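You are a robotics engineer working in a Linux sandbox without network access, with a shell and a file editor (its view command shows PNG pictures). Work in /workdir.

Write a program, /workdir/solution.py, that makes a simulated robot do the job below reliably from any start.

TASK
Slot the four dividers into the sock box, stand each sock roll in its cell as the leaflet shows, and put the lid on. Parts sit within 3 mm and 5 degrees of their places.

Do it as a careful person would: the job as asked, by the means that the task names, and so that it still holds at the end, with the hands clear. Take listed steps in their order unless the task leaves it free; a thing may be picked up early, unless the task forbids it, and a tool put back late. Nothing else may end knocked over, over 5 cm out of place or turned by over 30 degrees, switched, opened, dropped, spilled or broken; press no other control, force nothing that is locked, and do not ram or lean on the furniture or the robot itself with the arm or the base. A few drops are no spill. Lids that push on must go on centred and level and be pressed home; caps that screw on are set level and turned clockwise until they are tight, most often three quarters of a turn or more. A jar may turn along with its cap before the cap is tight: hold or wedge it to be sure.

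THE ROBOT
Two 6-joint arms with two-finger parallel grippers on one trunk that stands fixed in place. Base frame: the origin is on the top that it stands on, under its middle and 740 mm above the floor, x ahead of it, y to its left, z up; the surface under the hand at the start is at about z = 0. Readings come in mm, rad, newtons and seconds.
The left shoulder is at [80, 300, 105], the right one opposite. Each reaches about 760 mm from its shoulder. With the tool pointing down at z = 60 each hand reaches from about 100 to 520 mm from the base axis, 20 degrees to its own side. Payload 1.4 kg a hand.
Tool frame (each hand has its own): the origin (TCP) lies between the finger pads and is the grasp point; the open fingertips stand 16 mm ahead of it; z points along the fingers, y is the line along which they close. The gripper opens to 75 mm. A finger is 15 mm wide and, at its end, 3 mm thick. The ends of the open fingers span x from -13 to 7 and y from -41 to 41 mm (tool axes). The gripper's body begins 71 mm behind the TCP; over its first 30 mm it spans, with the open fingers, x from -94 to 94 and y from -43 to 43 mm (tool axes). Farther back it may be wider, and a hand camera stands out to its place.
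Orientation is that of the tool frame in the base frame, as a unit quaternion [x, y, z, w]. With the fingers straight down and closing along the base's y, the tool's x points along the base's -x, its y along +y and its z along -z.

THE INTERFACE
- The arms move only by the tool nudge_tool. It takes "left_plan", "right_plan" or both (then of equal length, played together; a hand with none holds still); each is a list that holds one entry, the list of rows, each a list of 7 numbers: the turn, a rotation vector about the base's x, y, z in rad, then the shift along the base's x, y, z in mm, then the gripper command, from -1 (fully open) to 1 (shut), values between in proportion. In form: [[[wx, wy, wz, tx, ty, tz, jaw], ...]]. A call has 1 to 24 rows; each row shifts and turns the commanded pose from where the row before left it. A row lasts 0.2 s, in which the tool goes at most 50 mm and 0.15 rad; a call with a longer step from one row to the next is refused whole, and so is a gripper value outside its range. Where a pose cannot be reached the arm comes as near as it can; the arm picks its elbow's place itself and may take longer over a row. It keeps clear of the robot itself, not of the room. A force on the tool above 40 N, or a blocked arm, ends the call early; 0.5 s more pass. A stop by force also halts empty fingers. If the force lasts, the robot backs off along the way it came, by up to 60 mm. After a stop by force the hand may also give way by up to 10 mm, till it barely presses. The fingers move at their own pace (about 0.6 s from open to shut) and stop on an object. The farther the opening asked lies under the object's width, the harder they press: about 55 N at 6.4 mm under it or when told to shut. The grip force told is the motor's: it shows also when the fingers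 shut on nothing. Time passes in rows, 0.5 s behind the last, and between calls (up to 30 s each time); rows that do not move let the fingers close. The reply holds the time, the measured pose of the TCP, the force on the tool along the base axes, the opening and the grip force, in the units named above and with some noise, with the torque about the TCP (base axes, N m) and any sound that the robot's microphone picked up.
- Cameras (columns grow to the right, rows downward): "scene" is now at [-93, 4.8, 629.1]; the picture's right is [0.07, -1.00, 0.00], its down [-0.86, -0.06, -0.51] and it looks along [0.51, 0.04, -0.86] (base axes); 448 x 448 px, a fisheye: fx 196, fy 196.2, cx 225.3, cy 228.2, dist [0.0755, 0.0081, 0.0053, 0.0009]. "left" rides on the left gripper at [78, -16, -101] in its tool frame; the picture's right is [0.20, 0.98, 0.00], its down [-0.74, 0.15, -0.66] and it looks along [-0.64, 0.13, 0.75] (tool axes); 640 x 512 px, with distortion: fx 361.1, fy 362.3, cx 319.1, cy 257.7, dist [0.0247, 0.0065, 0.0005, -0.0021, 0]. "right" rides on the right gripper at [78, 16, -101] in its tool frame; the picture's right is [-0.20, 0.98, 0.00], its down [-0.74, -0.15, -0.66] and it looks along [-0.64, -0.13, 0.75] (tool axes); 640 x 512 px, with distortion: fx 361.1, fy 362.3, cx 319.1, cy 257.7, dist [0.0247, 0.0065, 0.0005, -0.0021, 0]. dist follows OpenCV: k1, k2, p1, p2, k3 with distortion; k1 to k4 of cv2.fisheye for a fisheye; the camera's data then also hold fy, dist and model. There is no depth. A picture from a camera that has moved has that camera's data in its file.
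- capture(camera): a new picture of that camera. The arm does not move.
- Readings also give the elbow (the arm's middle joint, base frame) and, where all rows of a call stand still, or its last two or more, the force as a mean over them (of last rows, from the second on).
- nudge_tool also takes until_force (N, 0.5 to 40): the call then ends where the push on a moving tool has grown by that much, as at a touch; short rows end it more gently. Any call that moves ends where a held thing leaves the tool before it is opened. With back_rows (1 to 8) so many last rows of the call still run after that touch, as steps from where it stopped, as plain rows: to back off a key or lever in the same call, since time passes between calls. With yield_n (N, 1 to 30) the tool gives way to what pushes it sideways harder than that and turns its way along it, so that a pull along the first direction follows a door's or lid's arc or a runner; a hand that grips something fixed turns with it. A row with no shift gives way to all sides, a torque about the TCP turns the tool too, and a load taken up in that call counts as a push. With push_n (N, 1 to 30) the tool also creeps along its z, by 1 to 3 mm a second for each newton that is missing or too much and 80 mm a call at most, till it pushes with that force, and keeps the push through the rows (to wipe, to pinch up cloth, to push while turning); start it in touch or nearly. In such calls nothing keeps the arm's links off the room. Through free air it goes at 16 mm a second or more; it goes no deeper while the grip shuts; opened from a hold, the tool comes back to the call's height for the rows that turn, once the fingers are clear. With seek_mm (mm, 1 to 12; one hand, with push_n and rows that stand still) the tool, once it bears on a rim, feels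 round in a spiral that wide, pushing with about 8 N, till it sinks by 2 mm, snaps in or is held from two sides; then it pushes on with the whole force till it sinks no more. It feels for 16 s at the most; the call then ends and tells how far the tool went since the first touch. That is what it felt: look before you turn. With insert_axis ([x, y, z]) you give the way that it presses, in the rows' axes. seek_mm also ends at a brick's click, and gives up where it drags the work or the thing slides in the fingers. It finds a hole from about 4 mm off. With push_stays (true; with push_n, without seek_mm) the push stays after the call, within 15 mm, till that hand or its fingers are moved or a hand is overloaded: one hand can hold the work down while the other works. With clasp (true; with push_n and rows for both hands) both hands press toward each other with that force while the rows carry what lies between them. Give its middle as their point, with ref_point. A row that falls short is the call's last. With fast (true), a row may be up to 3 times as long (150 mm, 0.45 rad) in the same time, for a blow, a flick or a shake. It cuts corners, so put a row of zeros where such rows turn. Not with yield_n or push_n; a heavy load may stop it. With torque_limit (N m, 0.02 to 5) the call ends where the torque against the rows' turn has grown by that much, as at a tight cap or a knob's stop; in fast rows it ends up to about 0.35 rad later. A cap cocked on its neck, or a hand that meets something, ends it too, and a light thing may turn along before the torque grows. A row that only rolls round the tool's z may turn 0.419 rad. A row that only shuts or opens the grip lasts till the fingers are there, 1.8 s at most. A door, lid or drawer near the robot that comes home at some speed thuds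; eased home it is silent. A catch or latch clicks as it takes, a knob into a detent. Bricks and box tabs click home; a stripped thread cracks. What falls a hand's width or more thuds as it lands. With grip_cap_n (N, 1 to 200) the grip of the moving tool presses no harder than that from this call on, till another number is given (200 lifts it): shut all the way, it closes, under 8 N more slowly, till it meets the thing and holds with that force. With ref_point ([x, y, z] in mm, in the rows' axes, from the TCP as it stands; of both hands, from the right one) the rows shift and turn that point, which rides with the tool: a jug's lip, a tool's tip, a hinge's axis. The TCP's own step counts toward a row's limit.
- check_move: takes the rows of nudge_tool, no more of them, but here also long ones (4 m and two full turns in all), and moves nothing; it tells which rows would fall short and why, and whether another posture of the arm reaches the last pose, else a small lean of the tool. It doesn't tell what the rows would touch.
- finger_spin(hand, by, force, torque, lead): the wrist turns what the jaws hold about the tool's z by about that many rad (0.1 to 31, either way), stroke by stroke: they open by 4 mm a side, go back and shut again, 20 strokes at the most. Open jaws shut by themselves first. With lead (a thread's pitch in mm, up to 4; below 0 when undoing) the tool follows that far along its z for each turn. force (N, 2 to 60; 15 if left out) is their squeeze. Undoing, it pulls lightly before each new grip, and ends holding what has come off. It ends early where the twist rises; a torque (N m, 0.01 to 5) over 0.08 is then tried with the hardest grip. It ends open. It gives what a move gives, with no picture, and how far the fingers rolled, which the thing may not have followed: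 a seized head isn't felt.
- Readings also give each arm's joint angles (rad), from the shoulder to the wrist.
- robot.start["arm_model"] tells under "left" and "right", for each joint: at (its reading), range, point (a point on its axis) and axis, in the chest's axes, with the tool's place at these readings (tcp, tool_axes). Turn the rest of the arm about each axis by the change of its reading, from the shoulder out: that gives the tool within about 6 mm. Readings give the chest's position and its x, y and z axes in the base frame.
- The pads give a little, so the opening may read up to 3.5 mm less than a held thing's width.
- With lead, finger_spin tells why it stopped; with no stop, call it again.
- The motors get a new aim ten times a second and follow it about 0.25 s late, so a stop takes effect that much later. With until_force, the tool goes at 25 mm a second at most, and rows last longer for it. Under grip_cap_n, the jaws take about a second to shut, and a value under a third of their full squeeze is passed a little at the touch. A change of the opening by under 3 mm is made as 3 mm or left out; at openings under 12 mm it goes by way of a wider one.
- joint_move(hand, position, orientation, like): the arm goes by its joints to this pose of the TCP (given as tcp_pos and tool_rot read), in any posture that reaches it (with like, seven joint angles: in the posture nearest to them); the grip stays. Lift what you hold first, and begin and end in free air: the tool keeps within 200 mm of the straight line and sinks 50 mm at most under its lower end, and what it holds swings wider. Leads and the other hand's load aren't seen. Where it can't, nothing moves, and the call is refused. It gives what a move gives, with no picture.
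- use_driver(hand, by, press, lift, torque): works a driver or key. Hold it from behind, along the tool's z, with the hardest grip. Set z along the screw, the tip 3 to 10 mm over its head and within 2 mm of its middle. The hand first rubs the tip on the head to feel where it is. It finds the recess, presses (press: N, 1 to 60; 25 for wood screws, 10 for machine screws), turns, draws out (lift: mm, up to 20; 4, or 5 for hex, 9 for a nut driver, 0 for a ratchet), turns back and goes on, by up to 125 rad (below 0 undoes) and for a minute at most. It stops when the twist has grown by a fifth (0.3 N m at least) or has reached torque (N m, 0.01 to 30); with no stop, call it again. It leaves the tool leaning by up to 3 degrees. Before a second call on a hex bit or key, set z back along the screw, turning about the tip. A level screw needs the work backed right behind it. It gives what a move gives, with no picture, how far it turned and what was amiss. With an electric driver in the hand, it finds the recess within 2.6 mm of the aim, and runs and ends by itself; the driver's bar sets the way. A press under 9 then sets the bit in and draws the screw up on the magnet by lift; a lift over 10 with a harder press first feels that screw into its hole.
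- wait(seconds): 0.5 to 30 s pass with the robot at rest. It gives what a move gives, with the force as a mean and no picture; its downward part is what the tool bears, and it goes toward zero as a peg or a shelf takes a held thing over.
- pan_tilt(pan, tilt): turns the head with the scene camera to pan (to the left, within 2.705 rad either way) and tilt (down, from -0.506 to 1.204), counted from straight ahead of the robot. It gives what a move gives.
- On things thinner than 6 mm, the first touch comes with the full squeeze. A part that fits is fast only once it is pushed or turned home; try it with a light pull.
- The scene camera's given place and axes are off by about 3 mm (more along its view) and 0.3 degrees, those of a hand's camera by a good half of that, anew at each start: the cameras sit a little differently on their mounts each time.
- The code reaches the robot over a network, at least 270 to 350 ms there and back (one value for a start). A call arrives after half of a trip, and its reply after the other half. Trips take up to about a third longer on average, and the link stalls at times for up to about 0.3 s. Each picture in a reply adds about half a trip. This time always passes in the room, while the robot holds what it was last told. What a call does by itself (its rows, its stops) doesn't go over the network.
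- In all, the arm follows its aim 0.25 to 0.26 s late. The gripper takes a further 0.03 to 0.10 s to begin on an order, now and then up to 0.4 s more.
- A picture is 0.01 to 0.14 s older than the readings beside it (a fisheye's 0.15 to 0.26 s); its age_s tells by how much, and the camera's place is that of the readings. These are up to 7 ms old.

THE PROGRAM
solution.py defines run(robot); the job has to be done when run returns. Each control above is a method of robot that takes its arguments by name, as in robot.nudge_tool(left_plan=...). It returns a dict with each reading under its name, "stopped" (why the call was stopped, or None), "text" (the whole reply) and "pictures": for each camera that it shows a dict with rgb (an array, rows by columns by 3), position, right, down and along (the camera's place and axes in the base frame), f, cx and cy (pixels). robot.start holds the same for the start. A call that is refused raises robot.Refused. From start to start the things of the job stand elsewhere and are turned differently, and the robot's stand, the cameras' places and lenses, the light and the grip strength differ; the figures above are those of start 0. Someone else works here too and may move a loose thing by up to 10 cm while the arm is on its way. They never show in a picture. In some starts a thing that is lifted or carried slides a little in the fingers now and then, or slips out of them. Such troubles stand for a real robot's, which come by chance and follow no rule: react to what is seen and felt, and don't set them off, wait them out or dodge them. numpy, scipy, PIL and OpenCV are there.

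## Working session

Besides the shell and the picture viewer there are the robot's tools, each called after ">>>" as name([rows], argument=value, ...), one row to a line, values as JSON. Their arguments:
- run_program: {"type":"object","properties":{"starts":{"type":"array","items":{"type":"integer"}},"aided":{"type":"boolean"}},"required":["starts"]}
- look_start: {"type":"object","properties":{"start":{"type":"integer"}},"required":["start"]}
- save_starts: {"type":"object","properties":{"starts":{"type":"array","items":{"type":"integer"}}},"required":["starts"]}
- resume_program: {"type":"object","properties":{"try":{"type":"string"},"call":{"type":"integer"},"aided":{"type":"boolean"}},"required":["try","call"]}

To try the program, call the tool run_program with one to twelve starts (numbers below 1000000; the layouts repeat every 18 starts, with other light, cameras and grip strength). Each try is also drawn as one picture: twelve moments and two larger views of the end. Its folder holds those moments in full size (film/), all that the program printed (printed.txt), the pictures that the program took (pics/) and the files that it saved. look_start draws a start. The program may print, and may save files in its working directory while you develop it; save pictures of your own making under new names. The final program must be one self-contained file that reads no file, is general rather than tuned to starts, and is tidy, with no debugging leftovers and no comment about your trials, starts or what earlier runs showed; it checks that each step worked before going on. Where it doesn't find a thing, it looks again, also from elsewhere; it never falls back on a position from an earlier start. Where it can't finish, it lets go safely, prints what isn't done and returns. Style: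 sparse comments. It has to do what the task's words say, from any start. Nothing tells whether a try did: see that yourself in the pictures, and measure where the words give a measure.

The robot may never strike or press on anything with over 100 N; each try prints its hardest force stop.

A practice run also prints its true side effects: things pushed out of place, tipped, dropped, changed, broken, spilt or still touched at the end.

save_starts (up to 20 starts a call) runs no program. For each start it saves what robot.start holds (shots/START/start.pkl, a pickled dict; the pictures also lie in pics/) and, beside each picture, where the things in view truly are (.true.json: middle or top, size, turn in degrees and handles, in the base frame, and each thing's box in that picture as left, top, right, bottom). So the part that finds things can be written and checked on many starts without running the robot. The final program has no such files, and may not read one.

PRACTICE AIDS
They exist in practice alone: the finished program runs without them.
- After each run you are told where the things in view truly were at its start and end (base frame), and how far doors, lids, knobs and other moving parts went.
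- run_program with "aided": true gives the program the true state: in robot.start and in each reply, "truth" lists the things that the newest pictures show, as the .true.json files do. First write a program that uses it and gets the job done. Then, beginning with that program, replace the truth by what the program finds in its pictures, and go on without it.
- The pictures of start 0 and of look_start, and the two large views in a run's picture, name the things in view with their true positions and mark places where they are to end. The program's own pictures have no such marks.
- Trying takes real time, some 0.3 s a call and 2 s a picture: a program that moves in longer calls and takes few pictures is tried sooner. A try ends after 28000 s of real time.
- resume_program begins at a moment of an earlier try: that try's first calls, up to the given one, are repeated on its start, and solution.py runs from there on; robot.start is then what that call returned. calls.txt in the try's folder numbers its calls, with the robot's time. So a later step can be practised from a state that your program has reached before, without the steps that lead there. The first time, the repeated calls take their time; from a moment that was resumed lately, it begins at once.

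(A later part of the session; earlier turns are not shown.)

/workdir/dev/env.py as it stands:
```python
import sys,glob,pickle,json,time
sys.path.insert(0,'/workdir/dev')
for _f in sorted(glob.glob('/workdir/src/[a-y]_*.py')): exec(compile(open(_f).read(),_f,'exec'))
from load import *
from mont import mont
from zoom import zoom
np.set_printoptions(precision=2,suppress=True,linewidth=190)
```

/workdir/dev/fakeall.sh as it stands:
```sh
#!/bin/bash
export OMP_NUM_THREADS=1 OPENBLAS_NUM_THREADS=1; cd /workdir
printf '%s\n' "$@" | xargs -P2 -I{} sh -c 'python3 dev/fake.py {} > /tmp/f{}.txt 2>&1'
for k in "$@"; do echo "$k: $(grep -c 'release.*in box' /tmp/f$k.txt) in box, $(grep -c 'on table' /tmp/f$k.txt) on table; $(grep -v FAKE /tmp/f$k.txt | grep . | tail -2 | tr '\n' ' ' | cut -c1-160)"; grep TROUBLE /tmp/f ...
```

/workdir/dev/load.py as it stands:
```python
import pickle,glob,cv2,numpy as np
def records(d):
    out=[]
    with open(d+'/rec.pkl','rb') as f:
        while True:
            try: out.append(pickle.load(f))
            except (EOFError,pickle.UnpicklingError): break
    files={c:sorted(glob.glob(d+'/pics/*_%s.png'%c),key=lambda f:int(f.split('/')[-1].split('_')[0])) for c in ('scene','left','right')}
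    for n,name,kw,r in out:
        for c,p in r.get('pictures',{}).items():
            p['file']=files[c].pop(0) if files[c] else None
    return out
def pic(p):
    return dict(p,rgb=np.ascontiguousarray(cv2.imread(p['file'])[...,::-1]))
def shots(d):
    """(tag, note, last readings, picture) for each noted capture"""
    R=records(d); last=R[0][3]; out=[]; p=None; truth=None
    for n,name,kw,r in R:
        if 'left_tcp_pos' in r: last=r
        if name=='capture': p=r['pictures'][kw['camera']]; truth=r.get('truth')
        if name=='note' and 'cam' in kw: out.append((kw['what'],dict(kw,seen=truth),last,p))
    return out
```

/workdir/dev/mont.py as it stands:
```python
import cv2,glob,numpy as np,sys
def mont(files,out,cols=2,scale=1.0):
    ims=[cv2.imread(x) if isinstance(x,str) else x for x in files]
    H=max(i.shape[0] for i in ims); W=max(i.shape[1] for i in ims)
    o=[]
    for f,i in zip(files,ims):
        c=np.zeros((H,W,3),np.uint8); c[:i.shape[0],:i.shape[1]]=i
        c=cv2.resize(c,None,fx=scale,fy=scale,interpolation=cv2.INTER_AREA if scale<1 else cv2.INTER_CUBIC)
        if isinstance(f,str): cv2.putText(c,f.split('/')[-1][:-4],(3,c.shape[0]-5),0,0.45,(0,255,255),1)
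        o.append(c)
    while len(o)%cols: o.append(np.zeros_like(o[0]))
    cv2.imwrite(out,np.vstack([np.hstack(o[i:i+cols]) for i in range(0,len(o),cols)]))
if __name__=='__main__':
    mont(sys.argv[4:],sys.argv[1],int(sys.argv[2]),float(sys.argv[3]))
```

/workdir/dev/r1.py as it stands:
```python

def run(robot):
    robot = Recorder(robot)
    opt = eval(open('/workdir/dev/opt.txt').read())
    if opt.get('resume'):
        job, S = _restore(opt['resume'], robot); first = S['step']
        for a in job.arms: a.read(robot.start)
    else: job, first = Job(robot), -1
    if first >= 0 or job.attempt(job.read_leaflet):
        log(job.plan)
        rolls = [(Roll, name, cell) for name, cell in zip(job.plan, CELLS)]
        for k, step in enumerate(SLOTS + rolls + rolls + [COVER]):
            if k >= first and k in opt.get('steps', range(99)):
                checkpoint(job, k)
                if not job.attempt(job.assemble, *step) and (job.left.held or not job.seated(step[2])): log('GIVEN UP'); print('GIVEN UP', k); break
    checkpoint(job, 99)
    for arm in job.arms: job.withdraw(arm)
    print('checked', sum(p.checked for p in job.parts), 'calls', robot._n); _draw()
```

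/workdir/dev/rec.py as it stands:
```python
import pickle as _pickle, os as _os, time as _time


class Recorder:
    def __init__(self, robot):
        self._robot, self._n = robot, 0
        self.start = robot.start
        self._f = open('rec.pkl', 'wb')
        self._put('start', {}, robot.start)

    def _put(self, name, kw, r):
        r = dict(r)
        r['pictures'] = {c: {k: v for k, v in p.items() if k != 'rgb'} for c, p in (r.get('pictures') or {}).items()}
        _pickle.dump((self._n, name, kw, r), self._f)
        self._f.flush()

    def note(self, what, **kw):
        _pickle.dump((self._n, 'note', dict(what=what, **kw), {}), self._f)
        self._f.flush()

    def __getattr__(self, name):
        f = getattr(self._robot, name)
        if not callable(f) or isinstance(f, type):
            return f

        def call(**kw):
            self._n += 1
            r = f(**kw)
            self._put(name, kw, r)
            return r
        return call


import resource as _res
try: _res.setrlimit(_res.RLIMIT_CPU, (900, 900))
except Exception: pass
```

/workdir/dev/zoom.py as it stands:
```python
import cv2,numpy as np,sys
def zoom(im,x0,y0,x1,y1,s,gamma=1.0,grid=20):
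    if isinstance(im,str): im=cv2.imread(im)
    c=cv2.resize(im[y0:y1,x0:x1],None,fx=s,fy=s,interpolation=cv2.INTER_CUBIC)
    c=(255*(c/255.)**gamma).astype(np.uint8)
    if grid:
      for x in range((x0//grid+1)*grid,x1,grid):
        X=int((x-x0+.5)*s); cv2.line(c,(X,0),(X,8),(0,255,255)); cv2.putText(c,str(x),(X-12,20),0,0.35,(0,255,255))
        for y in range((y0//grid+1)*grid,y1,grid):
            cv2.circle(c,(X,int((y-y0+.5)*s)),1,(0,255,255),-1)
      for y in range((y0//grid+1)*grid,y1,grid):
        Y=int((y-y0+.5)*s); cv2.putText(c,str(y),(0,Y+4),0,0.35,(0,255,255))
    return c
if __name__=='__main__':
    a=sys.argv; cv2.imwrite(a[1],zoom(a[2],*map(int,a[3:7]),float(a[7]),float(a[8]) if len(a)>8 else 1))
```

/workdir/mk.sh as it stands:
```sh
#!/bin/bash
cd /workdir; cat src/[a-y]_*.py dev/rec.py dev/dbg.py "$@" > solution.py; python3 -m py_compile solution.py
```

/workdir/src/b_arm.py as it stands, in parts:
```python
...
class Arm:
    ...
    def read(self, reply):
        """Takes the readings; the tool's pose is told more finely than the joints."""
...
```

>>> run_program(starts=[2,7,12], aided=true)

```text
start 2: the program ran to its end; ended at 493 s after 236 calls; force stops 0; side effects: none; picture: runs/033_start2/film.png
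truly, at the start (base frame, mm): long divider middle [329.0, 642.0, 24.0], turned -87.0 degrees; short divider middle [194.0, 590.0, 32.0], turned -90.0 degrees; long divider middle [296.0, 590.0, 32.0], turned -90.0 degrees; short divider middle [228.0, 590.0, 32.0], turned -90.0 degrees; black sock roll middle [126.0, 54.0, 32.0], turned 146.0 degrees; grey sock roll middle [48.0, -146.0, 32.0], turned 95.0 degrees; white sock roll middle [360.0, 61.0, 32.0], turned 29.0 degrees; blue sock roll middle [440.0, -52.0, 32.0], turned -151.0 degrees; green sock roll middle [454.0, 94.0, 32.0], turned 84.0 degrees; teal sock roll middle [488.0, 24.0, 32.0], turned -102.0 degrees; red sock roll middle [283.0, -167.0, 32.0], turned 86.0 degrees; yellow sock roll middle [114.0, 172.0, 32.0], turned -163.0 degrees; pink sock roll middle [452.0, -188.0, 32.0], turned 161.0 degrees; sock box lid middle [498.0, 611.0, 18.0], turned 85.0 degrees; sock box middle [325.0, 280.0, 40.0], turned -90.0 degrees; leaflet middle [665.0, 238.0, 133.0], turned -90.0 degrees
truly, at the end (base frame, mm): long divider middle [329.0, 642.0, 24.0], turned -87.0 degrees; short divider middle [194.0, 591.0, 32.0], turned -90.0 degrees; long divider middle [296.0, 591.0, 32.0], turned -90.0 degrees; short divider middle [228.0, 581.0, 32.0], turned -90.0 degrees; black sock roll middle [125.0, 55.0, 32.0], turned 146.0 degrees; grey sock roll middle [47.0, -145.0, 32.0], turned 95.0 degrees; white sock roll middle [359.0, 61.0, 32.0], turned 29.0 degrees; blue sock roll middle [436.0, -48.0, 32.0], turned -151.0 degrees; green sock roll middle [454.0, 95.0, 32.0], turned 84.0 degrees; teal sock roll middle [488.0, 24.0, 32.0], turned -102.0 degrees; red sock roll middle [281.0, -168.0, 32.0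], turned 86.0 degrees; yellow sock roll middle [112.0, 170.0, 32.0], turned -164.0 degrees; pink sock roll middle [449.0, -184.0, 32.0], turned 161.0 degrees; sock box lid middle [498.0, 611.0, 18.0], turned 85.0 degrees
long divider h 66 [297.7 595.6  72.7] [([329.0, 642.0, 24.0], -87.0, 0), ([296.0, 591.0, 32.0], -90.0, 0)]
short divider h 70 [196.1 597.   78.4] [([194.0, 591.0, 32.0], -90.0, 0), ([228.0, 590.0, 32.0], -90.0, 0)]
short divider h 53 [230.2 596.6  60.9] [([194.0, 591.0, 32.0], -90.0, 0), ([228.0, 581.0, 32.0], -90.0, 0)]
red roll h 54 [ 285.5 -158.3   54.1] [([281.0, -168.0, 32.0], 86.0, 0)]
pink roll h 62 [ 453.2 -174.9   61.3] [([449.0, -184.0, 32.0], 161.0, 0)]
blue roll h 39 [443.  -40.2  36.2] [([436.0, -48.0, 32.0], -151.0, 0)]
teal roll h 43 [491.2  33.3  44.5] [([488.0, 24.0, 32.0], -102.0, 0)]
green roll h 53 [456.9 101.5  53.8] [([454.0, 95.0, 32.0], 84.0, 0)]
yellow roll h 46 [117.1 180.7  45.6] [([112.0, 170.0, 32.0], -164.0, 0)]
white roll h 51 [363.5  69.7  50.7] [([359.0, 61.0, 32.0], 29.0, 0)]
grey roll h 68 [  49.3 -137.5   68. ] [([47.0, -145.0, 32.0], 95.0, 0)]
black roll h 61 [130.4  62.   61.5] [([125.0, 55.0, 32.0], 146.0, 0)]

start 7: the program ran to its end; ended at 475 s after 234 calls; force stops 0; side effects: none; picture: runs/033_start7/film.png
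truly, at the start (base frame, mm): long divider middle [262.0, 590.0, 32.0], turned -90.0 degrees; short divider middle [194.0, 590.0, 32.0], turned -90.0 degrees; long divider middle [309.0, 568.0, 32.0], turned -90.0 degrees; short divider middle [228.0, 590.0, 32.0], turned -90.0 degrees; black sock roll middle [413.0, 71.0, 32.0], turned 122.0 degrees; grey sock roll middle [378.0, -121.0, 32.0], turned -1.0 degrees; white sock roll middle [265.0, 67.0, 32.0], turned 8.0 degrees; blue sock roll middle [106.0, -84.0, 32.0], turned -15.0 degrees; green sock roll middle [272.0, -56.0, 32.0], turned 121.0 degrees; teal sock roll middle [119.0, 194.0, 32.0], turned -18.0 degrees; red sock roll middle [479.0, -24.0, 32.0], turned -8.0 degrees; yellow sock roll middle [86.0, 106.0, 32.0], turned 29.0 degrees; pink sock roll middle [491.0, 173.0, 32.0], turned 84.0 degrees; sock box lid middle [522.0, 713.0, 18.0], turned 158.0 degrees; sock box middle [325.0, 280.0, 40.0], turned -90.0 degrees; leaflet middle [674.0, 220.0, 133.0], turned -90.0 degrees
truly, at the end (base frame, mm): long divider middle [264.0, 590.0, 32.0], turned -90.0 degrees; short divider middle [194.0, 591.0, 32.0], turned -90.0 degrees; long divider middle [344.0, 565.0, 9.0], turned -89.0 degrees; short divider middle [244.0, 592.0, 39.0], turned -90.0 degrees; black sock roll middle [412.0, 73.0, 32.0], turned 122.0 degrees; grey sock roll middle [378.0, -118.0, 32.0], turned -1.0 degrees; white sock roll middle [265.0, 67.0, 32.0], turned 9.0 degrees; blue sock roll middle [106.0, -81.0, 32.0], turned -15.0 degrees; green sock roll middle [272.0, -56.0, 32.0], turned 121.0 degrees; teal sock roll middle [117.0, 197.0, 32.0], turned -19.0 degrees; red sock roll middle [483.0, -24.0, 32.0], turned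 -8.0 degrees; yellow sock roll middle [86.0, 104.0, 32.0], turned 28.0 degrees; pink sock roll middle [491.0, 175.0, 32.0], turned 84.0 degrees; sock box lid middle [522.0, 713.0, 18.0], turned 158.0 degrees
long divider h 66 [311.1 568.7  73.7] [([262.0, 590.0, 32.0], -90.0, 0), ([344.0, 565.0, 9.0], -89.0, 89)]
long divider h 70 [265.5 590.9  77.2] [([262.0, 590.0, 32.0], -90.0, 0), ([344.0, 565.0, 9.0], -89.0, 89)]
short divider h 53 [197.5 592.4  62.1] [([194.0, 591.0, 32.0], -90.0, 0), ([228.0, 590.0, 32.0], -90.0, 0)]
short divider h 54 [230.9 591.4  63.8] [([194.0, 591.0, 32.0], -90.0, 0), ([244.0, 592.0, 39.0], -90.0, 49)]
black roll h 62 [409.4  72.   60. ] [([412.0, 73.0, 32.0], 122.0, 0)]
red roll h 39 [475.  -22.2  38.6] [([483.0, -24.0, 32.0], -8.0, 0)]
pink roll h 43 [487.8 173.3  42.9] [([491.0, 175.0, 32.0], 84.0, 0)]
yellow roll h 53 [ 83.7 110.8  54.7] [([86.0, 104.0, 32.0], 28.0, 0)]
teal roll h 46 [117.  198.4  46.1] [([117.0, 197.0, 32.0], -19.0, 0)]
white roll h 51 [262.7  71.3  50.7] [([265.0, 67.0, 32.0], 9.0, 0)]
green roll h 68 [266.3 -54.2  66.9] [([272.0, -56.0, 32.0], 121.0, 0)]
blue roll h 61 [100.6 -79.8  61. ] [([106.0, -81.0, 32.0], -15.0, 0)]
grey roll h 53 [ 368.  -111.1   50.7] [([378.0, -118.0, 32.0], -1.0, 0)]

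start 12: the program ran to its end; ended at 408 s after 203 calls; force stops 0; side effects: none; picture: runs/033_start12/film.png
truly, at the start (base frame, mm): long divider middle [262.0, 490.0, 32.0], turned -90.0 degrees; short divider middle [194.0, 490.0, 32.0], turned -90.0 degrees; long divider middle [157.0, 491.0, 24.0], turned -92.0 degrees; short divider middle [228.0, 490.0, 32.0], turned -90.0 degrees; black sock roll middle [293.0, -5.0, 32.0], turned 154.0 degrees; grey sock roll middle [362.0, -195.0, 32.0], turned -162.0 degrees; white sock roll middle [464.0, 2.0, 32.0], turned 94.0 degrees; blue sock roll middle [386.0, -300.0, 32.0], turned -34.0 degrees; green sock roll middle [521.0, -259.0, 32.0], turned -139.0 degrees; teal sock roll middle [246.0, -116.0, 32.0], turned 81.0 degrees; red sock roll middle [498.0, 267.0, 32.0], turned 111.0 degrees; yellow sock roll middle [329.0, -96.0, 32.0], turned -103.0 degrees; pink sock roll middle [494.0, -117.0, 32.0], turned -122.0 degrees; sock box lid middle [590.0, 507.0, 18.0], turned 84.0 degrees; sock box middle [325.0, 180.0, 40.0], turned -90.0 degrees; leaflet middle [674.0, 120.0, 133.0], turned -90.0 degrees
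truly, at the end (base frame, mm): long divider middle [262.0, 490.0, 32.0], turned -90.0 degrees; short divider middle [195.0, 497.0, 41.0], turned -90.0 degrees; long divider middle [158.0, 489.0, 24.0], turned -91.0 degrees; short divider middle [228.0, 493.0, 32.0], turned -90.0 degrees; black sock roll middle [292.0, -4.0, 32.0], turned 154.0 degrees; grey sock roll middle [359.0, -191.0, 32.0], turned -161.0 degrees; white sock roll middle [462.0, 3.0, 32.0], turned 94.0 degrees; blue sock roll middle [386.0, -300.0, 32.0], turned -34.0 degrees; green sock roll middle [521.0, -259.0, 32.0], turned -139.0 degrees; teal sock roll middle [245.0, -113.0, 32.0], turned 82.0 degrees; red sock roll middle [502.0, 265.0, 32.0], turned 111.0 degrees; yellow sock roll middle [325.0, -96.0, 32.0], turned -103.0 degrees; pink sock roll middle [492.0, -116.0, 32.0], turned -122.0 degrees; sock box lid middle [590.0, 507.0, 18.0], turned 84.0 degrees
long divider h 66 [151.8 493.4  67.7] [([262.0, 490.0, 32.0], -90.0, 0), ([158.0, 489.0, 24.0], -91.0, 0)]
long divider h 70 [259.4 492.   77.2] [([262.0, 490.0, 32.0], -90.0, 0), ([158.0, 489.0, 24.0], -91.0, 0)]
short divider h 53 [192.2 492.7  61.4] [([195.0, 497.0, 41.0], -90.0, 8), ([228.0, 490.0, 32.0], -90.0, 0)]
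short divider h 54 [225.3 492.6  61.4] [([195.0, 497.0, 41.0], -90.0, 8), ([228.0, 493.0, 32.0], -90.0, 0)]
red roll h 62 [499.1 268.9  63.3] [([502.0, 265.0, 32.0], 111.0, 0)]
pink roll h 39 [ 494.2 -116.5   38.5] [([492.0, -116.0, 32.0], -122.0, 0)]
yellow roll h 43 [327.2 -95.   42.6] [([325.0, -96.0, 32.0], -103.0, 0)]
white roll h 53 [461.8   5.2  53.7] [([462.0, 3.0, 32.0], 94.0, 0)]
teal roll h 46 [ 243.9 -111.9   45.1] [([245.0, -113.0, 32.0], 82.0, 0)]
grey roll h 51 [ 358.1 -187.5   49.8] [([359.0, -191.0, 32.0], -161.0, 0)]
black roll h 68 [291.6  -2.   67.1] [([292.0, -4.0, 32.0], 154.0, 0)]
```

```bash
cd /workdir && ls runs/033_start7/dbg/*.jpg | tr '\n' ' ' | sed 's/runs\/033_start7\/dbg\///g'; grep -n "^ *[0-9]* left   " runs/033_start7/log.txt | cut -c1-20 | tr '\n' ' '; grep "^ *[0-9]* left   " runs/033_start12/log.txt | cut -c1-4 | tr '\n' ' '
```

```text
009.jpg 011.jpg 013.jpg 015.jpg 017.jpg 019.jpg 021.jpg 023.jpg 025.jpg 027.jpg 030.jpg 032.jpg 043.jpg 045.jpg 047.jpg 049.jpg 060.jpg 062.jpg 064.jpg 066.jpg 081.jpg 083.jpg 085.jpg 087.jpg 098.jpg 100.jpg 102.jpg 104.jpg 115.jpg 130.jpg 146.jpg 157.jpg 173.jpg 184.jpg 200.jpg 216.jpg 24: 43 left          25: 45 left          26: 47 left          34: 60 left          35: 62 left          36: 64 left          45: 81 left          46: 83 left          47: 85 left          55: 98 left          56:100 left          57:102 left           39   41   43   58   60   62   75   77   79   96   98  100  
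```

```bash
cd /workdir && python3 dev/mont.py /tmp/m.jpg 2 1 runs/033_start7/dbg/{098,100,102}.jpg runs/033_start12/dbg/098.jpg
```

```text
(no output)
```

View /tmp/m.jpg

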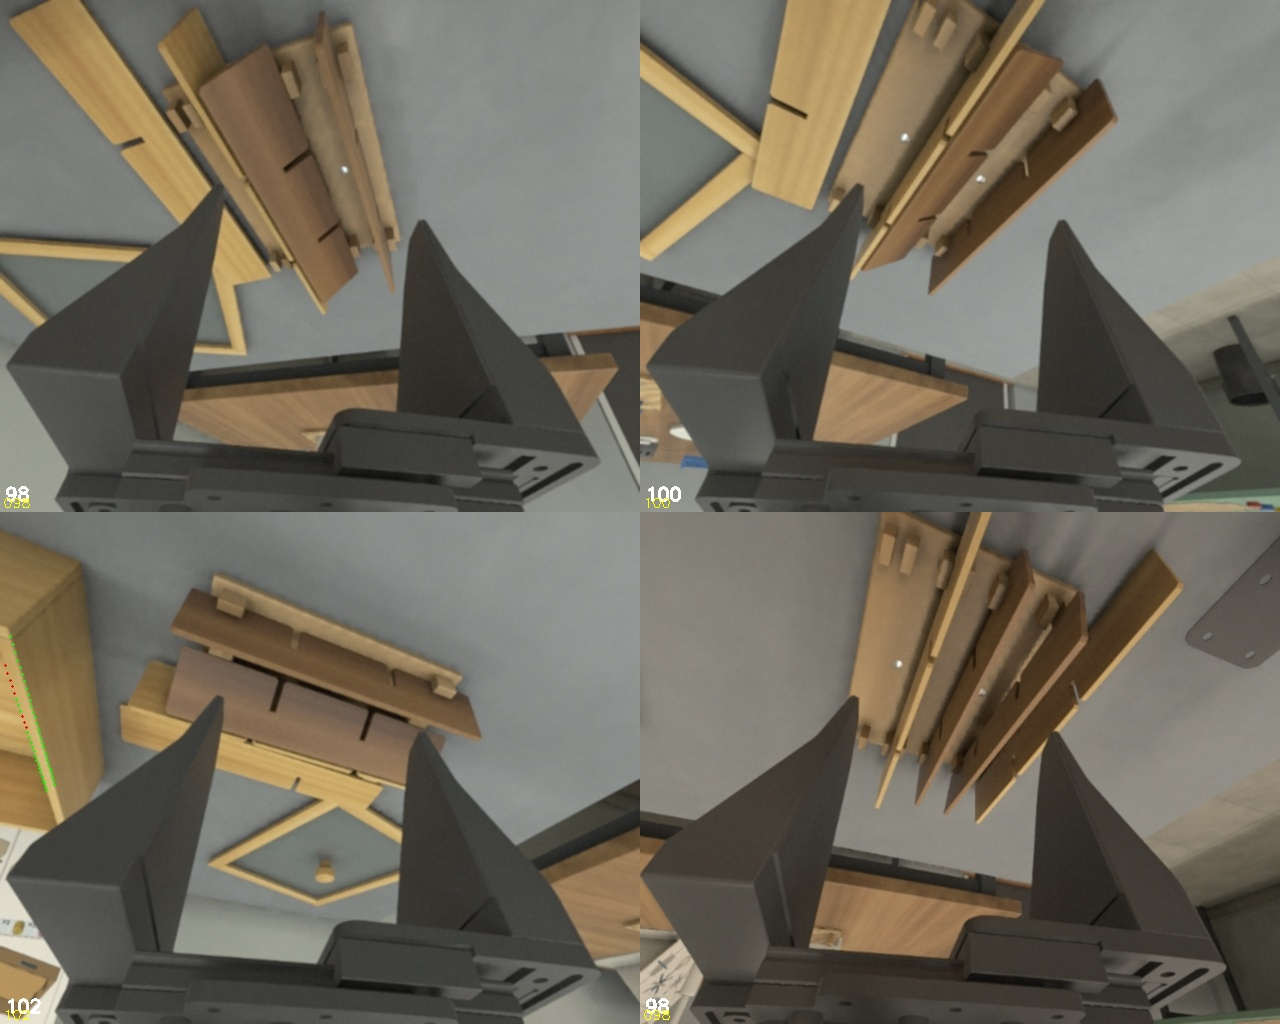

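```bash
cd /workdir && ./mk.sh dev/r1.py && cat dev/opt.txt && time dev/fakeall.sh 7 16
```

```text
{}
7: 14 in box, 1 on table; checked 14 calls 511 done 7 time 894 cpu 42 
16: 13 in box, 1 on table; checked 13 calls 793 done 16 time 1430 cpu 70 
TROUBLE 528 Trouble('the box lid is not where it was') attempt:1531/assemble:1496/pick_lid:1423/locate:1195
TROUBLE 573 Trouble('the box lid is not where it was') attempt:1531/assemble:1496/pick_lid:1423/locate:1195
TROUBLE 618 Trouble('the box lid is not where it was') attempt:1531/assemble:1496/pick_lid:1423/locate:1195
TROUBLE 699 Trouble('the box lid is not where it was') attempt:1531/assemble:1496/pick_lid:1423/locate:1195
real	1m12.828s
user	1m49.462s
sys	0m2.886s
```

>>> run_program(starts=[70,71,74,88,66,77], aided=true)

```text
start 70: the program ran to its end; ended at 3023 s after 1468 calls; force stops 0; side effects: none; picture: runs/034_start70/film.png
truly, at the start (base frame, mm): long divider middle [532.0, 444.0, 32.0], turned -135.0 degrees; short divider middle [484.0, 492.0, 32.0], turned -135.0 degrees; long divider middle [613.0, 428.0, 24.0], turned -119.0 degrees; short divider middle [508.0, 468.0, 32.0], turned -135.0 degrees; black sock roll middle [108.0, 87.0, 32.0], turned -92.0 degrees; grey sock roll middle [-61.0, -71.0, 32.0], turned -18.0 degrees; white sock roll middle [288.0, -30.0, 32.0], turned 155.0 degrees; blue sock roll middle [364.0, -90.0, 32.0], turned -143.0 degrees; green sock roll middle [221.0, -79.0, 32.0], turned 65.0 degrees; teal sock roll middle [201.0, -198.0, 32.0], turned 18.0 degrees; red sock roll middle [565.0, 136.0, 32.0], turned -159.0 degrees; yellow sock roll middle [20.0, 169.0, 32.0], turned 74.0 degrees; pink sock roll middle [123.0, -160.0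, 32.0], turned 179.0 degrees; sock box lid middle [783.0, 250.0, 18.0], turned -20.0 degrees; leaflet middle [498.0, -181.0, 133.0], turned -134.0 degrees; sock box middle [357.0, 180.0, 40.0], turned -135.0 degrees
truly, at the end (base frame, mm): long divider middle [374.0, 159.0, 30.0], turned -143.0 degrees; short divider middle [317.0, 162.0, 30.0], turned 127.0 degrees; long divider middle [329.0, 218.0, 30.0], turned -143.0 degrees; short divider middle [387.0, 215.0, 30.0], turned 127.0 degrees; black sock roll middle [465.0, 180.0, 38.0], turned -11.0 degrees; grey sock roll middle [394.0, 128.0, 38.0], turned -102.0 degrees; white sock roll middle [324.0, 75.0, 38.0], turned -167.0 degrees; blue sock roll middle [421.0, 241.0, 38.0], turned -92.0 degrees; green sock roll middle [351.0, 187.0, 38.0], turned 117.0 degrees; teal sock roll middle [280.0, 134.0, 38.0], turned 9.0 degrees; red sock roll middle [377.0, 299.0, 38.0], turned -167.0 degrees; yellow sock roll middle [306.0, 247.0, 38.0], turned 124.0 degrees; pink sock roll middle [235.0, 194.0, 38.0], turned -159.0 degrees; sock box lid middle [783.0, 250.0, 18.0], turned -20.0 degrees
Setback: the box is not where it was
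Setback: the short divider is not where it was
Setback: the grey roll was not found
Setback: the grey roll was not found
Setback: the grey roll was not found
Setback: the grey roll was not found
Setback: the grey roll is not where it was
Setback: the box lid is not where it was
Setback: the box lid is not where it was
Setback: the box lid is not where it was
Setback: the box lid is not where it was
Setback: the box lid is not where it was
Setback: the box lid is not where it was
GIVEN UP 22
checked 13 calls 1468

start 71: the program ran to its end; ended at 1282 s after 662 calls; force stops 0; side effects: none; picture: runs/034_start71/film.png
truly, at the start (base frame, mm): long divider middle [262.0, 580.0, 32.0], turned -90.0 degrees; short divider middle [194.0, 590.0, 32.0], turned -90.0 degrees; long divider middle [327.0, 594.0, 24.0], turned -91.0 degrees; short divider middle [228.0, 590.0, 32.0], turned -90.0 degrees; black sock roll middle [296.0, -39.0, 32.0], turned -79.0 degrees; grey sock roll middle [218.0, -90.0, 32.0], turned 119.0 degrees; white sock roll middle [502.0, 199.0, 32.0], turned -99.0 degrees; blue sock roll middle [370.0, -199.0, 32.0], turned -148.0 degrees; green sock roll middle [493.0, -82.0, 32.0], turned -79.0 degrees; teal sock roll middle [267.0, 93.0, 32.0], turned 153.0 degrees; red sock roll middle [385.0, 24.0, 32.0], turned -103.0 degrees; yellow sock roll middle [145.0, 239.0, 32.0], turned 23.0 degrees; pink sock roll middle [80.0, 97.0, 32.0], turned -115.0 degrees; sock box lid middle [490.0, 688.0, 18.0], turned -83.0 degrees; sock box middle [325.0, 280.0, 40.0], turned -90.0 degrees; leaflet middle [667.0, 194.0, 133.0], turned -92.0 degrees
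truly, at the end (base frame, mm): long divider middle [363.0, 281.0, 30.0], turned 90.0 degrees; short divider middle [326.0, 325.0, 30.0], turned -180.0 degrees; long divider middle [289.0, 281.0, 30.0], turned -90.0 degrees; short divider middle [326.0, 237.0, 30.0], turned -180.0 degrees; black sock roll middle [397.0, 368.0, 38.0], turned 11.0 degrees; grey sock roll middle [401.0, 281.0, 38.0], turned 179.0 degrees; white sock roll middle [400.0, 191.0, 38.0], turned -113.0 degrees; blue sock roll middle [325.0, 368.0, 38.0], turned -43.0 degrees; green sock roll middle [326.0, 280.0, 38.0], turned -4.0 degrees; teal sock roll middle [325.0, 192.0, 38.0], turned -176.0 degrees; red sock roll middle [252.0, 368.0, 38.0], turned -43.0 degrees; yellow sock roll middle [253.0, 281.0, 38.0], turned 23.0 degrees; pink sock roll middle [252.0, 191.0, 38.0], turned -25.0 degrees; sock box lid middle [325.0, 280.0, 92.0], turned -90.0 degrees
Setback: the short divider is not where it was
checked 14 calls 662

start 74: the program ran to its end; ended at 1291 s after 659 calls; force stops 0; side effects: none; picture: runs/034_start74/film.png
truly, at the start (base frame, mm): long divider middle [329.0, 642.0, 24.0], turned -87.0 degrees; short divider middle [194.0, 590.0, 32.0], turned -90.0 degrees; long divider middle [296.0, 590.0, 32.0], turned -90.0 degrees; short divider middle [228.0, 590.0, 32.0], turned -90.0 degrees; black sock roll middle [126.0, 54.0, 32.0], turned 146.0 degrees; grey sock roll middle [48.0, -146.0, 32.0], turned 95.0 degrees; white sock roll middle [360.0, 61.0, 32.0], turned 29.0 degrees; blue sock roll middle [440.0, -52.0, 32.0], turned -151.0 degrees; green sock roll middle [454.0, 94.0, 32.0], turned 84.0 degrees; teal sock roll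 middle [488.0, 24.0, 32.0], turned -102.0 degrees; red sock roll middle [283.0, -167.0, 32.0], turned 86.0 degrees; yellow sock roll middle [114.0, 172.0, 32.0], turned -163.0 degrees; pink sock roll middle [452.0, -188.0, 32.0], turned 161.0 degrees; sock box lid middle [498.0, 611.0, 18.0], turned 85.0 degrees; sock box middle [325.0, 280.0, 40.0], turned -90.0 degrees; leaflet middle [665.0, 238.0, 133.0], turned -90.0 degrees
truly, at the end (base frame, mm): long divider middle [289.0, 281.0, 30.0], turned -90.0 degrees; short divider middle [325.0, 237.0, 30.0], turned -180.0 degrees; long divider middle [363.0, 281.0, 30.0], turned 90.0 degrees; short divider middle [326.0, 325.0, 30.0], turned -180.0 degrees; black sock roll middle [398.0, 369.0, 38.0], turned -109.0 degrees; grey sock roll middle [400.0, 280.0, 38.0], turned -161.0 degrees; white sock roll middle [400.0, 191.0, 38.0], turned 89.0 degrees; blue sock roll middle [326.0, 367.0, 38.0], turned -76.0 degrees; green sock roll middle [325.0, 281.0, 38.0], turned 115.0 degrees; teal sock roll middle [326.0, 191.0, 38.0], turned -118.0 degrees; red sock roll middle [252.0, 368.0, 38.0], turned 150.0 degrees; yellow sock roll middle [252.0, 280.0, 38.0], turned -119.0 degrees; pink sock roll middle [251.0, 192.0, 38.0], turned -94.0 degrees; sock box lid middle [325.0, 280.0, 92.0], turned 90.0 degrees
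Setback: the red roll is not where it was
checked 14 calls 659

start 88: the program ran to its end; ended at 1613 s after 776 calls; force stops 0; side effects: none; picture: runs/034_start88/film.png
truly, at the start (base frame, mm): long divider middle [532.0, 444.0, 32.0], turned -135.0 degrees; short divider middle [484.0, 492.0, 32.0], turned -135.0 degrees; long divider middle [613.0, 428.0, 24.0], turned -119.0 degrees; short divider middle [508.0, 468.0, 32.0], turned -135.0 degrees; black sock roll middle [108.0, 87.0, 32.0], turned -92.0 degrees; grey sock roll middle [-61.0, -71.0, 32.0], turned -18.0 degrees; white sock roll middle [288.0, -30.0, 32.0], turned 155.0 degrees; blue sock roll middle [364.0, -90.0, 32.0], turned -143.0 degrees; green sock roll middle [221.0, -79.0, 32.0], turned 65.0 degrees; teal sock roll middle [201.0, -198.0, 32.0], turned 18.0 degrees; red sock roll middle [565.0, 136.0, 32.0], turned -159.0 degrees; yellow sock roll middle [20.0, 169.0, 32.0], turned 74.0 degrees; pink sock roll middle [123.0, -160.0, 32.0], turned 179.0 degrees; sock box lid middle [783.0, 250.0, 18.0], turned -20.0 degrees; leaflet middle [498.0, -181.0, 133.0], turned -134.0 degrees; sock box middle [357.0, 180.0, 40.0], turned -135.0 degrees
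truly, at the end (base frame, mm): long divider middle [384.0, 155.0, 30.0], turned -135.0 degrees; short divider middle [327.0, 150.0, 30.0], turned 135.0 degrees; long divider middle [331.0, 207.0, 30.0], turned -135.0 degrees; short divider middle [388.0, 212.0, 30.0], turned 135.0 degrees; black sock roll middle [471.0, 190.0, 38.0], turned 14.0 degrees; grey sock roll middle [410.0, 128.0, 38.0], turned 177.0 degrees; white sock roll middle [347.0, 64.0, 38.0], turned -159.0 degrees; blue sock roll middle [419.0, 241.0, 38.0], turned -83.0 degrees; green sock roll middle [358.0, 181.0, 38.0], turned 125.0 degrees; teal sock roll middle [295.0, 117.0, 38.0], turned 18.0 degrees; red sock roll middle [368.0, 294.0, 38.0], turned -159.0 degrees; yellow sock roll middle [305.0, 232.0, 38.0], turned 104.0 degrees; pink sock roll middle [242.0, 169.0, 38.0], turned -151.0 degrees; sock box lid middle [749.0, 296.0, 18.0], turned -36.0 degrees
Setback: the lid is out of reach
Setback: the lid is out of reach
Setback: the lid is out of reach
Setback: the lid is out of reach
Setback: the lid is out of reach
Setback: the lid is out of reach
GIVEN UP 22
checked 13 calls 776

start 66: the program ran to its end; ended at 1429 s after 725 calls; force stops 0; side effects: none; picture: runs/034_start66/film.png
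truly, at the start (base frame, mm): long divider middle [262.0, 490.0, 32.0], turned -90.0 degrees; short divider middle [194.0, 490.0, 32.0], turned -90.0 degrees; long divider middle [157.0, 491.0, 24.0], turned -92.0 degrees; short divider middle [228.0, 490.0, 32.0], turned -90.0 degrees; black sock roll middle [293.0, -5.0, 32.0], turned 154.0 degrees; grey sock roll middle [362.0, -195.0, 32.0], turned -162.0 degrees; white sock roll middle [464.0, 2.0, 32.0], turned 94.0 degrees; blue sock roll middle [386.0, -300.0, 32.0], turned -34.0 degrees; green sock roll middle [521.0, -259.0, 32.0], turned -139.0 degrees; teal sock roll middle [246.0, -116.0, 32.0], turned 81.0 degrees; red sock roll middle [498.0, 267.0, 32.0], turned 111.0 degrees; yellow sock roll middle [329.0, -96.0, 32.0], turned -103.0 degrees; pink sock roll middle [494.0, -117.0, 32.0], turned -122.0 degrees; sock box lid middle [590.0, 507.0, 18.0], turned 84.0 degrees; sock box middle [325.0, 180.0, 40.0], turned -90.0 degrees; leaflet middle [674.0, 120.0, 133.0], turned -90.0 degrees
truly, at the end (base frame, mm): long divider middle [289.0, 180.0, 30.0], turned 90.0 degrees; short divider middle [326.0, 136.0, 30.0], turned 180.0 degrees; long divider middle [363.0, 180.0, 30.0], turned 90.0 degrees; short divider middle [326.0, 224.0, 30.0], turned -180.0 degrees; black sock roll middle [399.0, 269.0, 38.0], turned -87.0 degrees; grey sock roll middle [399.0, 180.0, 38.0], turned -101.0 degrees; white sock roll middle [401.0, 92.0, 38.0], turned 124.0 degrees; blue sock roll middle [325.0, 268.0, 38.0], turned 146.0 degrees; green sock roll middle [324.0, 180.0, 38.0], turned 27.0 degrees; teal sock roll middle [327.0, 92.0, 38.0], turned 98.0 degrees; red sock roll middle [252.0, 268.0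, 38.0], turned 126.0 degrees; yellow sock roll middle [251.0, 181.0, 38.0], turned -42.0 degrees; pink sock roll middle [251.0, 92.0, 38.0], turned 75.0 degrees; sock box lid middle [325.0, 180.0, 92.0], turned 90.0 degrees
checked 14 calls 725

start 77: the program ran to its end; ended at 1564 s after 773 calls; force stops 0; side effects: none; picture: runs/034_start77/film.png
truly, at the start (base frame, mm): long divider middle [132.0, 479.0, 24.0], turned -103.0 degrees; short divider middle [194.0, 490.0, 32.0], turned -90.0 degrees; long divider middle [373.0, 509.0, 24.0], turned -86.0 degrees; short divider middle [228.0, 490.0, 32.0], turned -90.0 degrees; black sock roll middle [490.0, 12.0, 32.0], turned 55.0 degrees; grey sock roll middle [324.0, -44.0, 32.0], turned 80.0 degrees; white sock roll middle [512.0, 174.0, 32.0], turned 68.0 degrees; blue sock roll middle [146.0, -34.0, 32.0], turned -108.0 degrees; green sock roll middle [383.0, -206.0, 32.0], turned -154.0 degrees; teal sock roll middle [331.0, -125.0, 32.0], turned 62.0 degrees; red sock roll middle [484.0, -106.0, 32.0], turned 32.0 degrees; yellow sock roll middle [59.0, 156.0, 32.0], turned -88.0 degrees; pink sock roll middle [463.0, -284.0, 32.0], turned 171.0 degrees; sock box lid middle [556.0, 549.0, 18.0], turned 10.0 degrees; sock box middle [325.0, 180.0, 40.0], turned -90.0 degrees; leaflet middle [674.0, 120.0, 133.0], turned -90.0 degrees
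truly, at the end (base frame, mm): long divider middle [289.0, 181.0, 30.0], turned 90.0 degrees; short divider middle [326.0, 136.0, 30.0], turned 180.0 degrees; long divider middle [363.0, 181.0, 30.0], turned 90.0 degrees; short divider middle [326.0, 224.0, 30.0], turned -180.0 degrees; black sock roll middle [400.0, 267.0, 38.0], turned 130.0 degrees; grey sock roll middle [400.0, 181.0, 38.0], turned 140.0 degrees; white sock roll middle [400.0, 92.0, 38.0], turned 52.0 degrees; blue sock roll middle [325.0, 267.0, 38.0], turned -78.0 degrees; green sock roll middle [325.0, 179.0, 38.0], turned -20.0 degrees; teal sock roll middle [326.0, 92.0, 38.0], turned 78.0 degrees; red sock roll middle [251.0, 269.0, 38.0], turned -133.0 degrees; yellow sock roll middle [251.0, 180.0, 38.0], turned -42.0 degrees; pink sock roll middle [251.0, 93.0, 38.0], turned -9.0 degrees; sock box lid middle [325.0, 180.0, 92.0], turned -90.0 degrees
Setback: the red roll is not where it was
checked 14 calls 773
```

```bash
cd /workdir && grep -n "TROUBLE\|CHECKPOINT" runs/034_start70/log.txt | cut -c1-170 | head -24; cat > dev/t68.py <<'E'
exec(open('/workdir/dev/env.py').read())
d,key=sys.argv[1],sys.argv[2]; last=None
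for n,name,kw,r in records(d):
    t=[(t['centre'],t['yaw'],t['tilt']) for t in r.get('truth') or [] if t['name']==key]
    if t and t!=last: print(n,name[:5],np.round(r.get('left_tcp_pos',[0])),r.get('left_wrist_force'),t); last=t
E
python3 dev/t68.py runs/034_start70 "sock box" | head -30; grep -n "TROUBLE" -B4 runs/034_start71/log.txt | cut -c1-200
```

```text
7:CHECKPOINT call 15 step 0 cpu 4
50:TROUBLE 63 Trouble('the box is not where it was') attempt:1531/assemble:1501/slot:1351/look:1092
92:CHECKPOINT call 114 step 1 cpu 12
177:CHECKPOINT call 195 step 2 cpu 15
219:CHECKPOINT call 237 step 3 cpu 17
224:TROUBLE 239 Trouble('the short divider is not where it was') attempt:1531/assemble:1498/take:1213/locate:1195
268:CHECKPOINT call 293 step 4 cpu 21
340:CHECKPOINT call 443 step 5 cpu 44
352:TROUBLE 466 Trouble('the grey roll was not found') attempt:1531/assemble:1497
393:TROUBLE 551 Trouble('the grey roll was not found') attempt:1531/assemble:1497
433:TROUBLE 635 Trouble('the grey roll was not found') attempt:1531/assemble:1497
472:TROUBLE 718 Trouble('the grey roll was not found') attempt:1531/assemble:1497
524:TROUBLE 790 Trouble('the grey roll is not where it was') attempt:1531/assemble:1498/take:1213/locate:1195
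546:CHECKPOINT call 849 step 6 cpu 127
581:CHECKPOINT call 922 step 7 cpu 129
616:CHECKPOINT call 993 step 8 cpu 132
641:CHECKPOINT call 1047 step 9 cpu 134
655:CHECKPOINT call 1078 step 10 cpu 135
670:CHECKPOINT call 1109 step 11 cpu 136
726:CHECKPOINT call 1194 step 12 cpu 150
751:CHECKPOINT call 1254 step 13 cpu 151
754:CHECKPOINT call 1256 step 14 cpu 152
757:CHECKPOINT call 1258 step 15 cpu 152
760:CHECKPOINT call 1260 step 16 cpu 152
0 start [194. 521. 138.] [0.0, 0.2, 0.3] [([357.0, 180.0, 40.0], -135.0, 0)]
55 nudge [340. 103.  91.] [-5.3, 3.9, -7.1] [([356.0, 179.0, 41.0], -135.0, 1)]
56 nudge [340. 104.  96.] [-2.2, 2.3, -7.6] [([355.0, 180.0, 44.0], -135.0, 1)]
57 nudge [325. 117. 105.] [4.1, -3.1, 0.7] [([350.0, 187.0, 40.0], -143.0, 0)]
146 nudge [276. 177.  87.] [-3.2, -1.9, 5.3] [([351.0, 187.0, 40.0], -143.0, 0)]
152 nudge [275. 177.  77.] [-0.1, 0.4, -4.2] [([350.0, 188.0, 40.0], -143.0, 0)]
891 nudge [324.  80.  55.] [0.7, 2.0, 14.2] [([350.0, 187.0, 40.0], -143.0, 0)]
957 nudge [418. 243.  56.] [-9.2, 1.8, 0.4] [([351.0, 187.0, 40.0], -143.0, 0)]
104-     choose left short divider [229. 598.   4.] cost 28 [-74.8   0.   38.6] (yaw 90 lean 10) (yaw -0 lean 10) t 0.1
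105-     choose left short divider [194.  601.9   4. ] cost 27 [-74.8   0.   38.6] (yaw 90 lean 10) (yaw -0 lean 10) t 0.1
106-123 left  take:1213                      box -- hits   0 share 0.00 strain  0.0 moved [-0.4  0.5  0. ] tcp [193.3 503.  101.5] w 50.0 rolls 2
107-     fit take:1213: hits 112 share 0.65 strain 12.2 d [ 0.4 -0.   0.6 -9.6 -4.9  8.6] sd [0.3 0.2 0.  0.5 0.2 0.6]
108:TROUBLE 123 Trouble('the short divider is not where it was') attempt:1531/assemble:1498/take:1213/locate:1195
```

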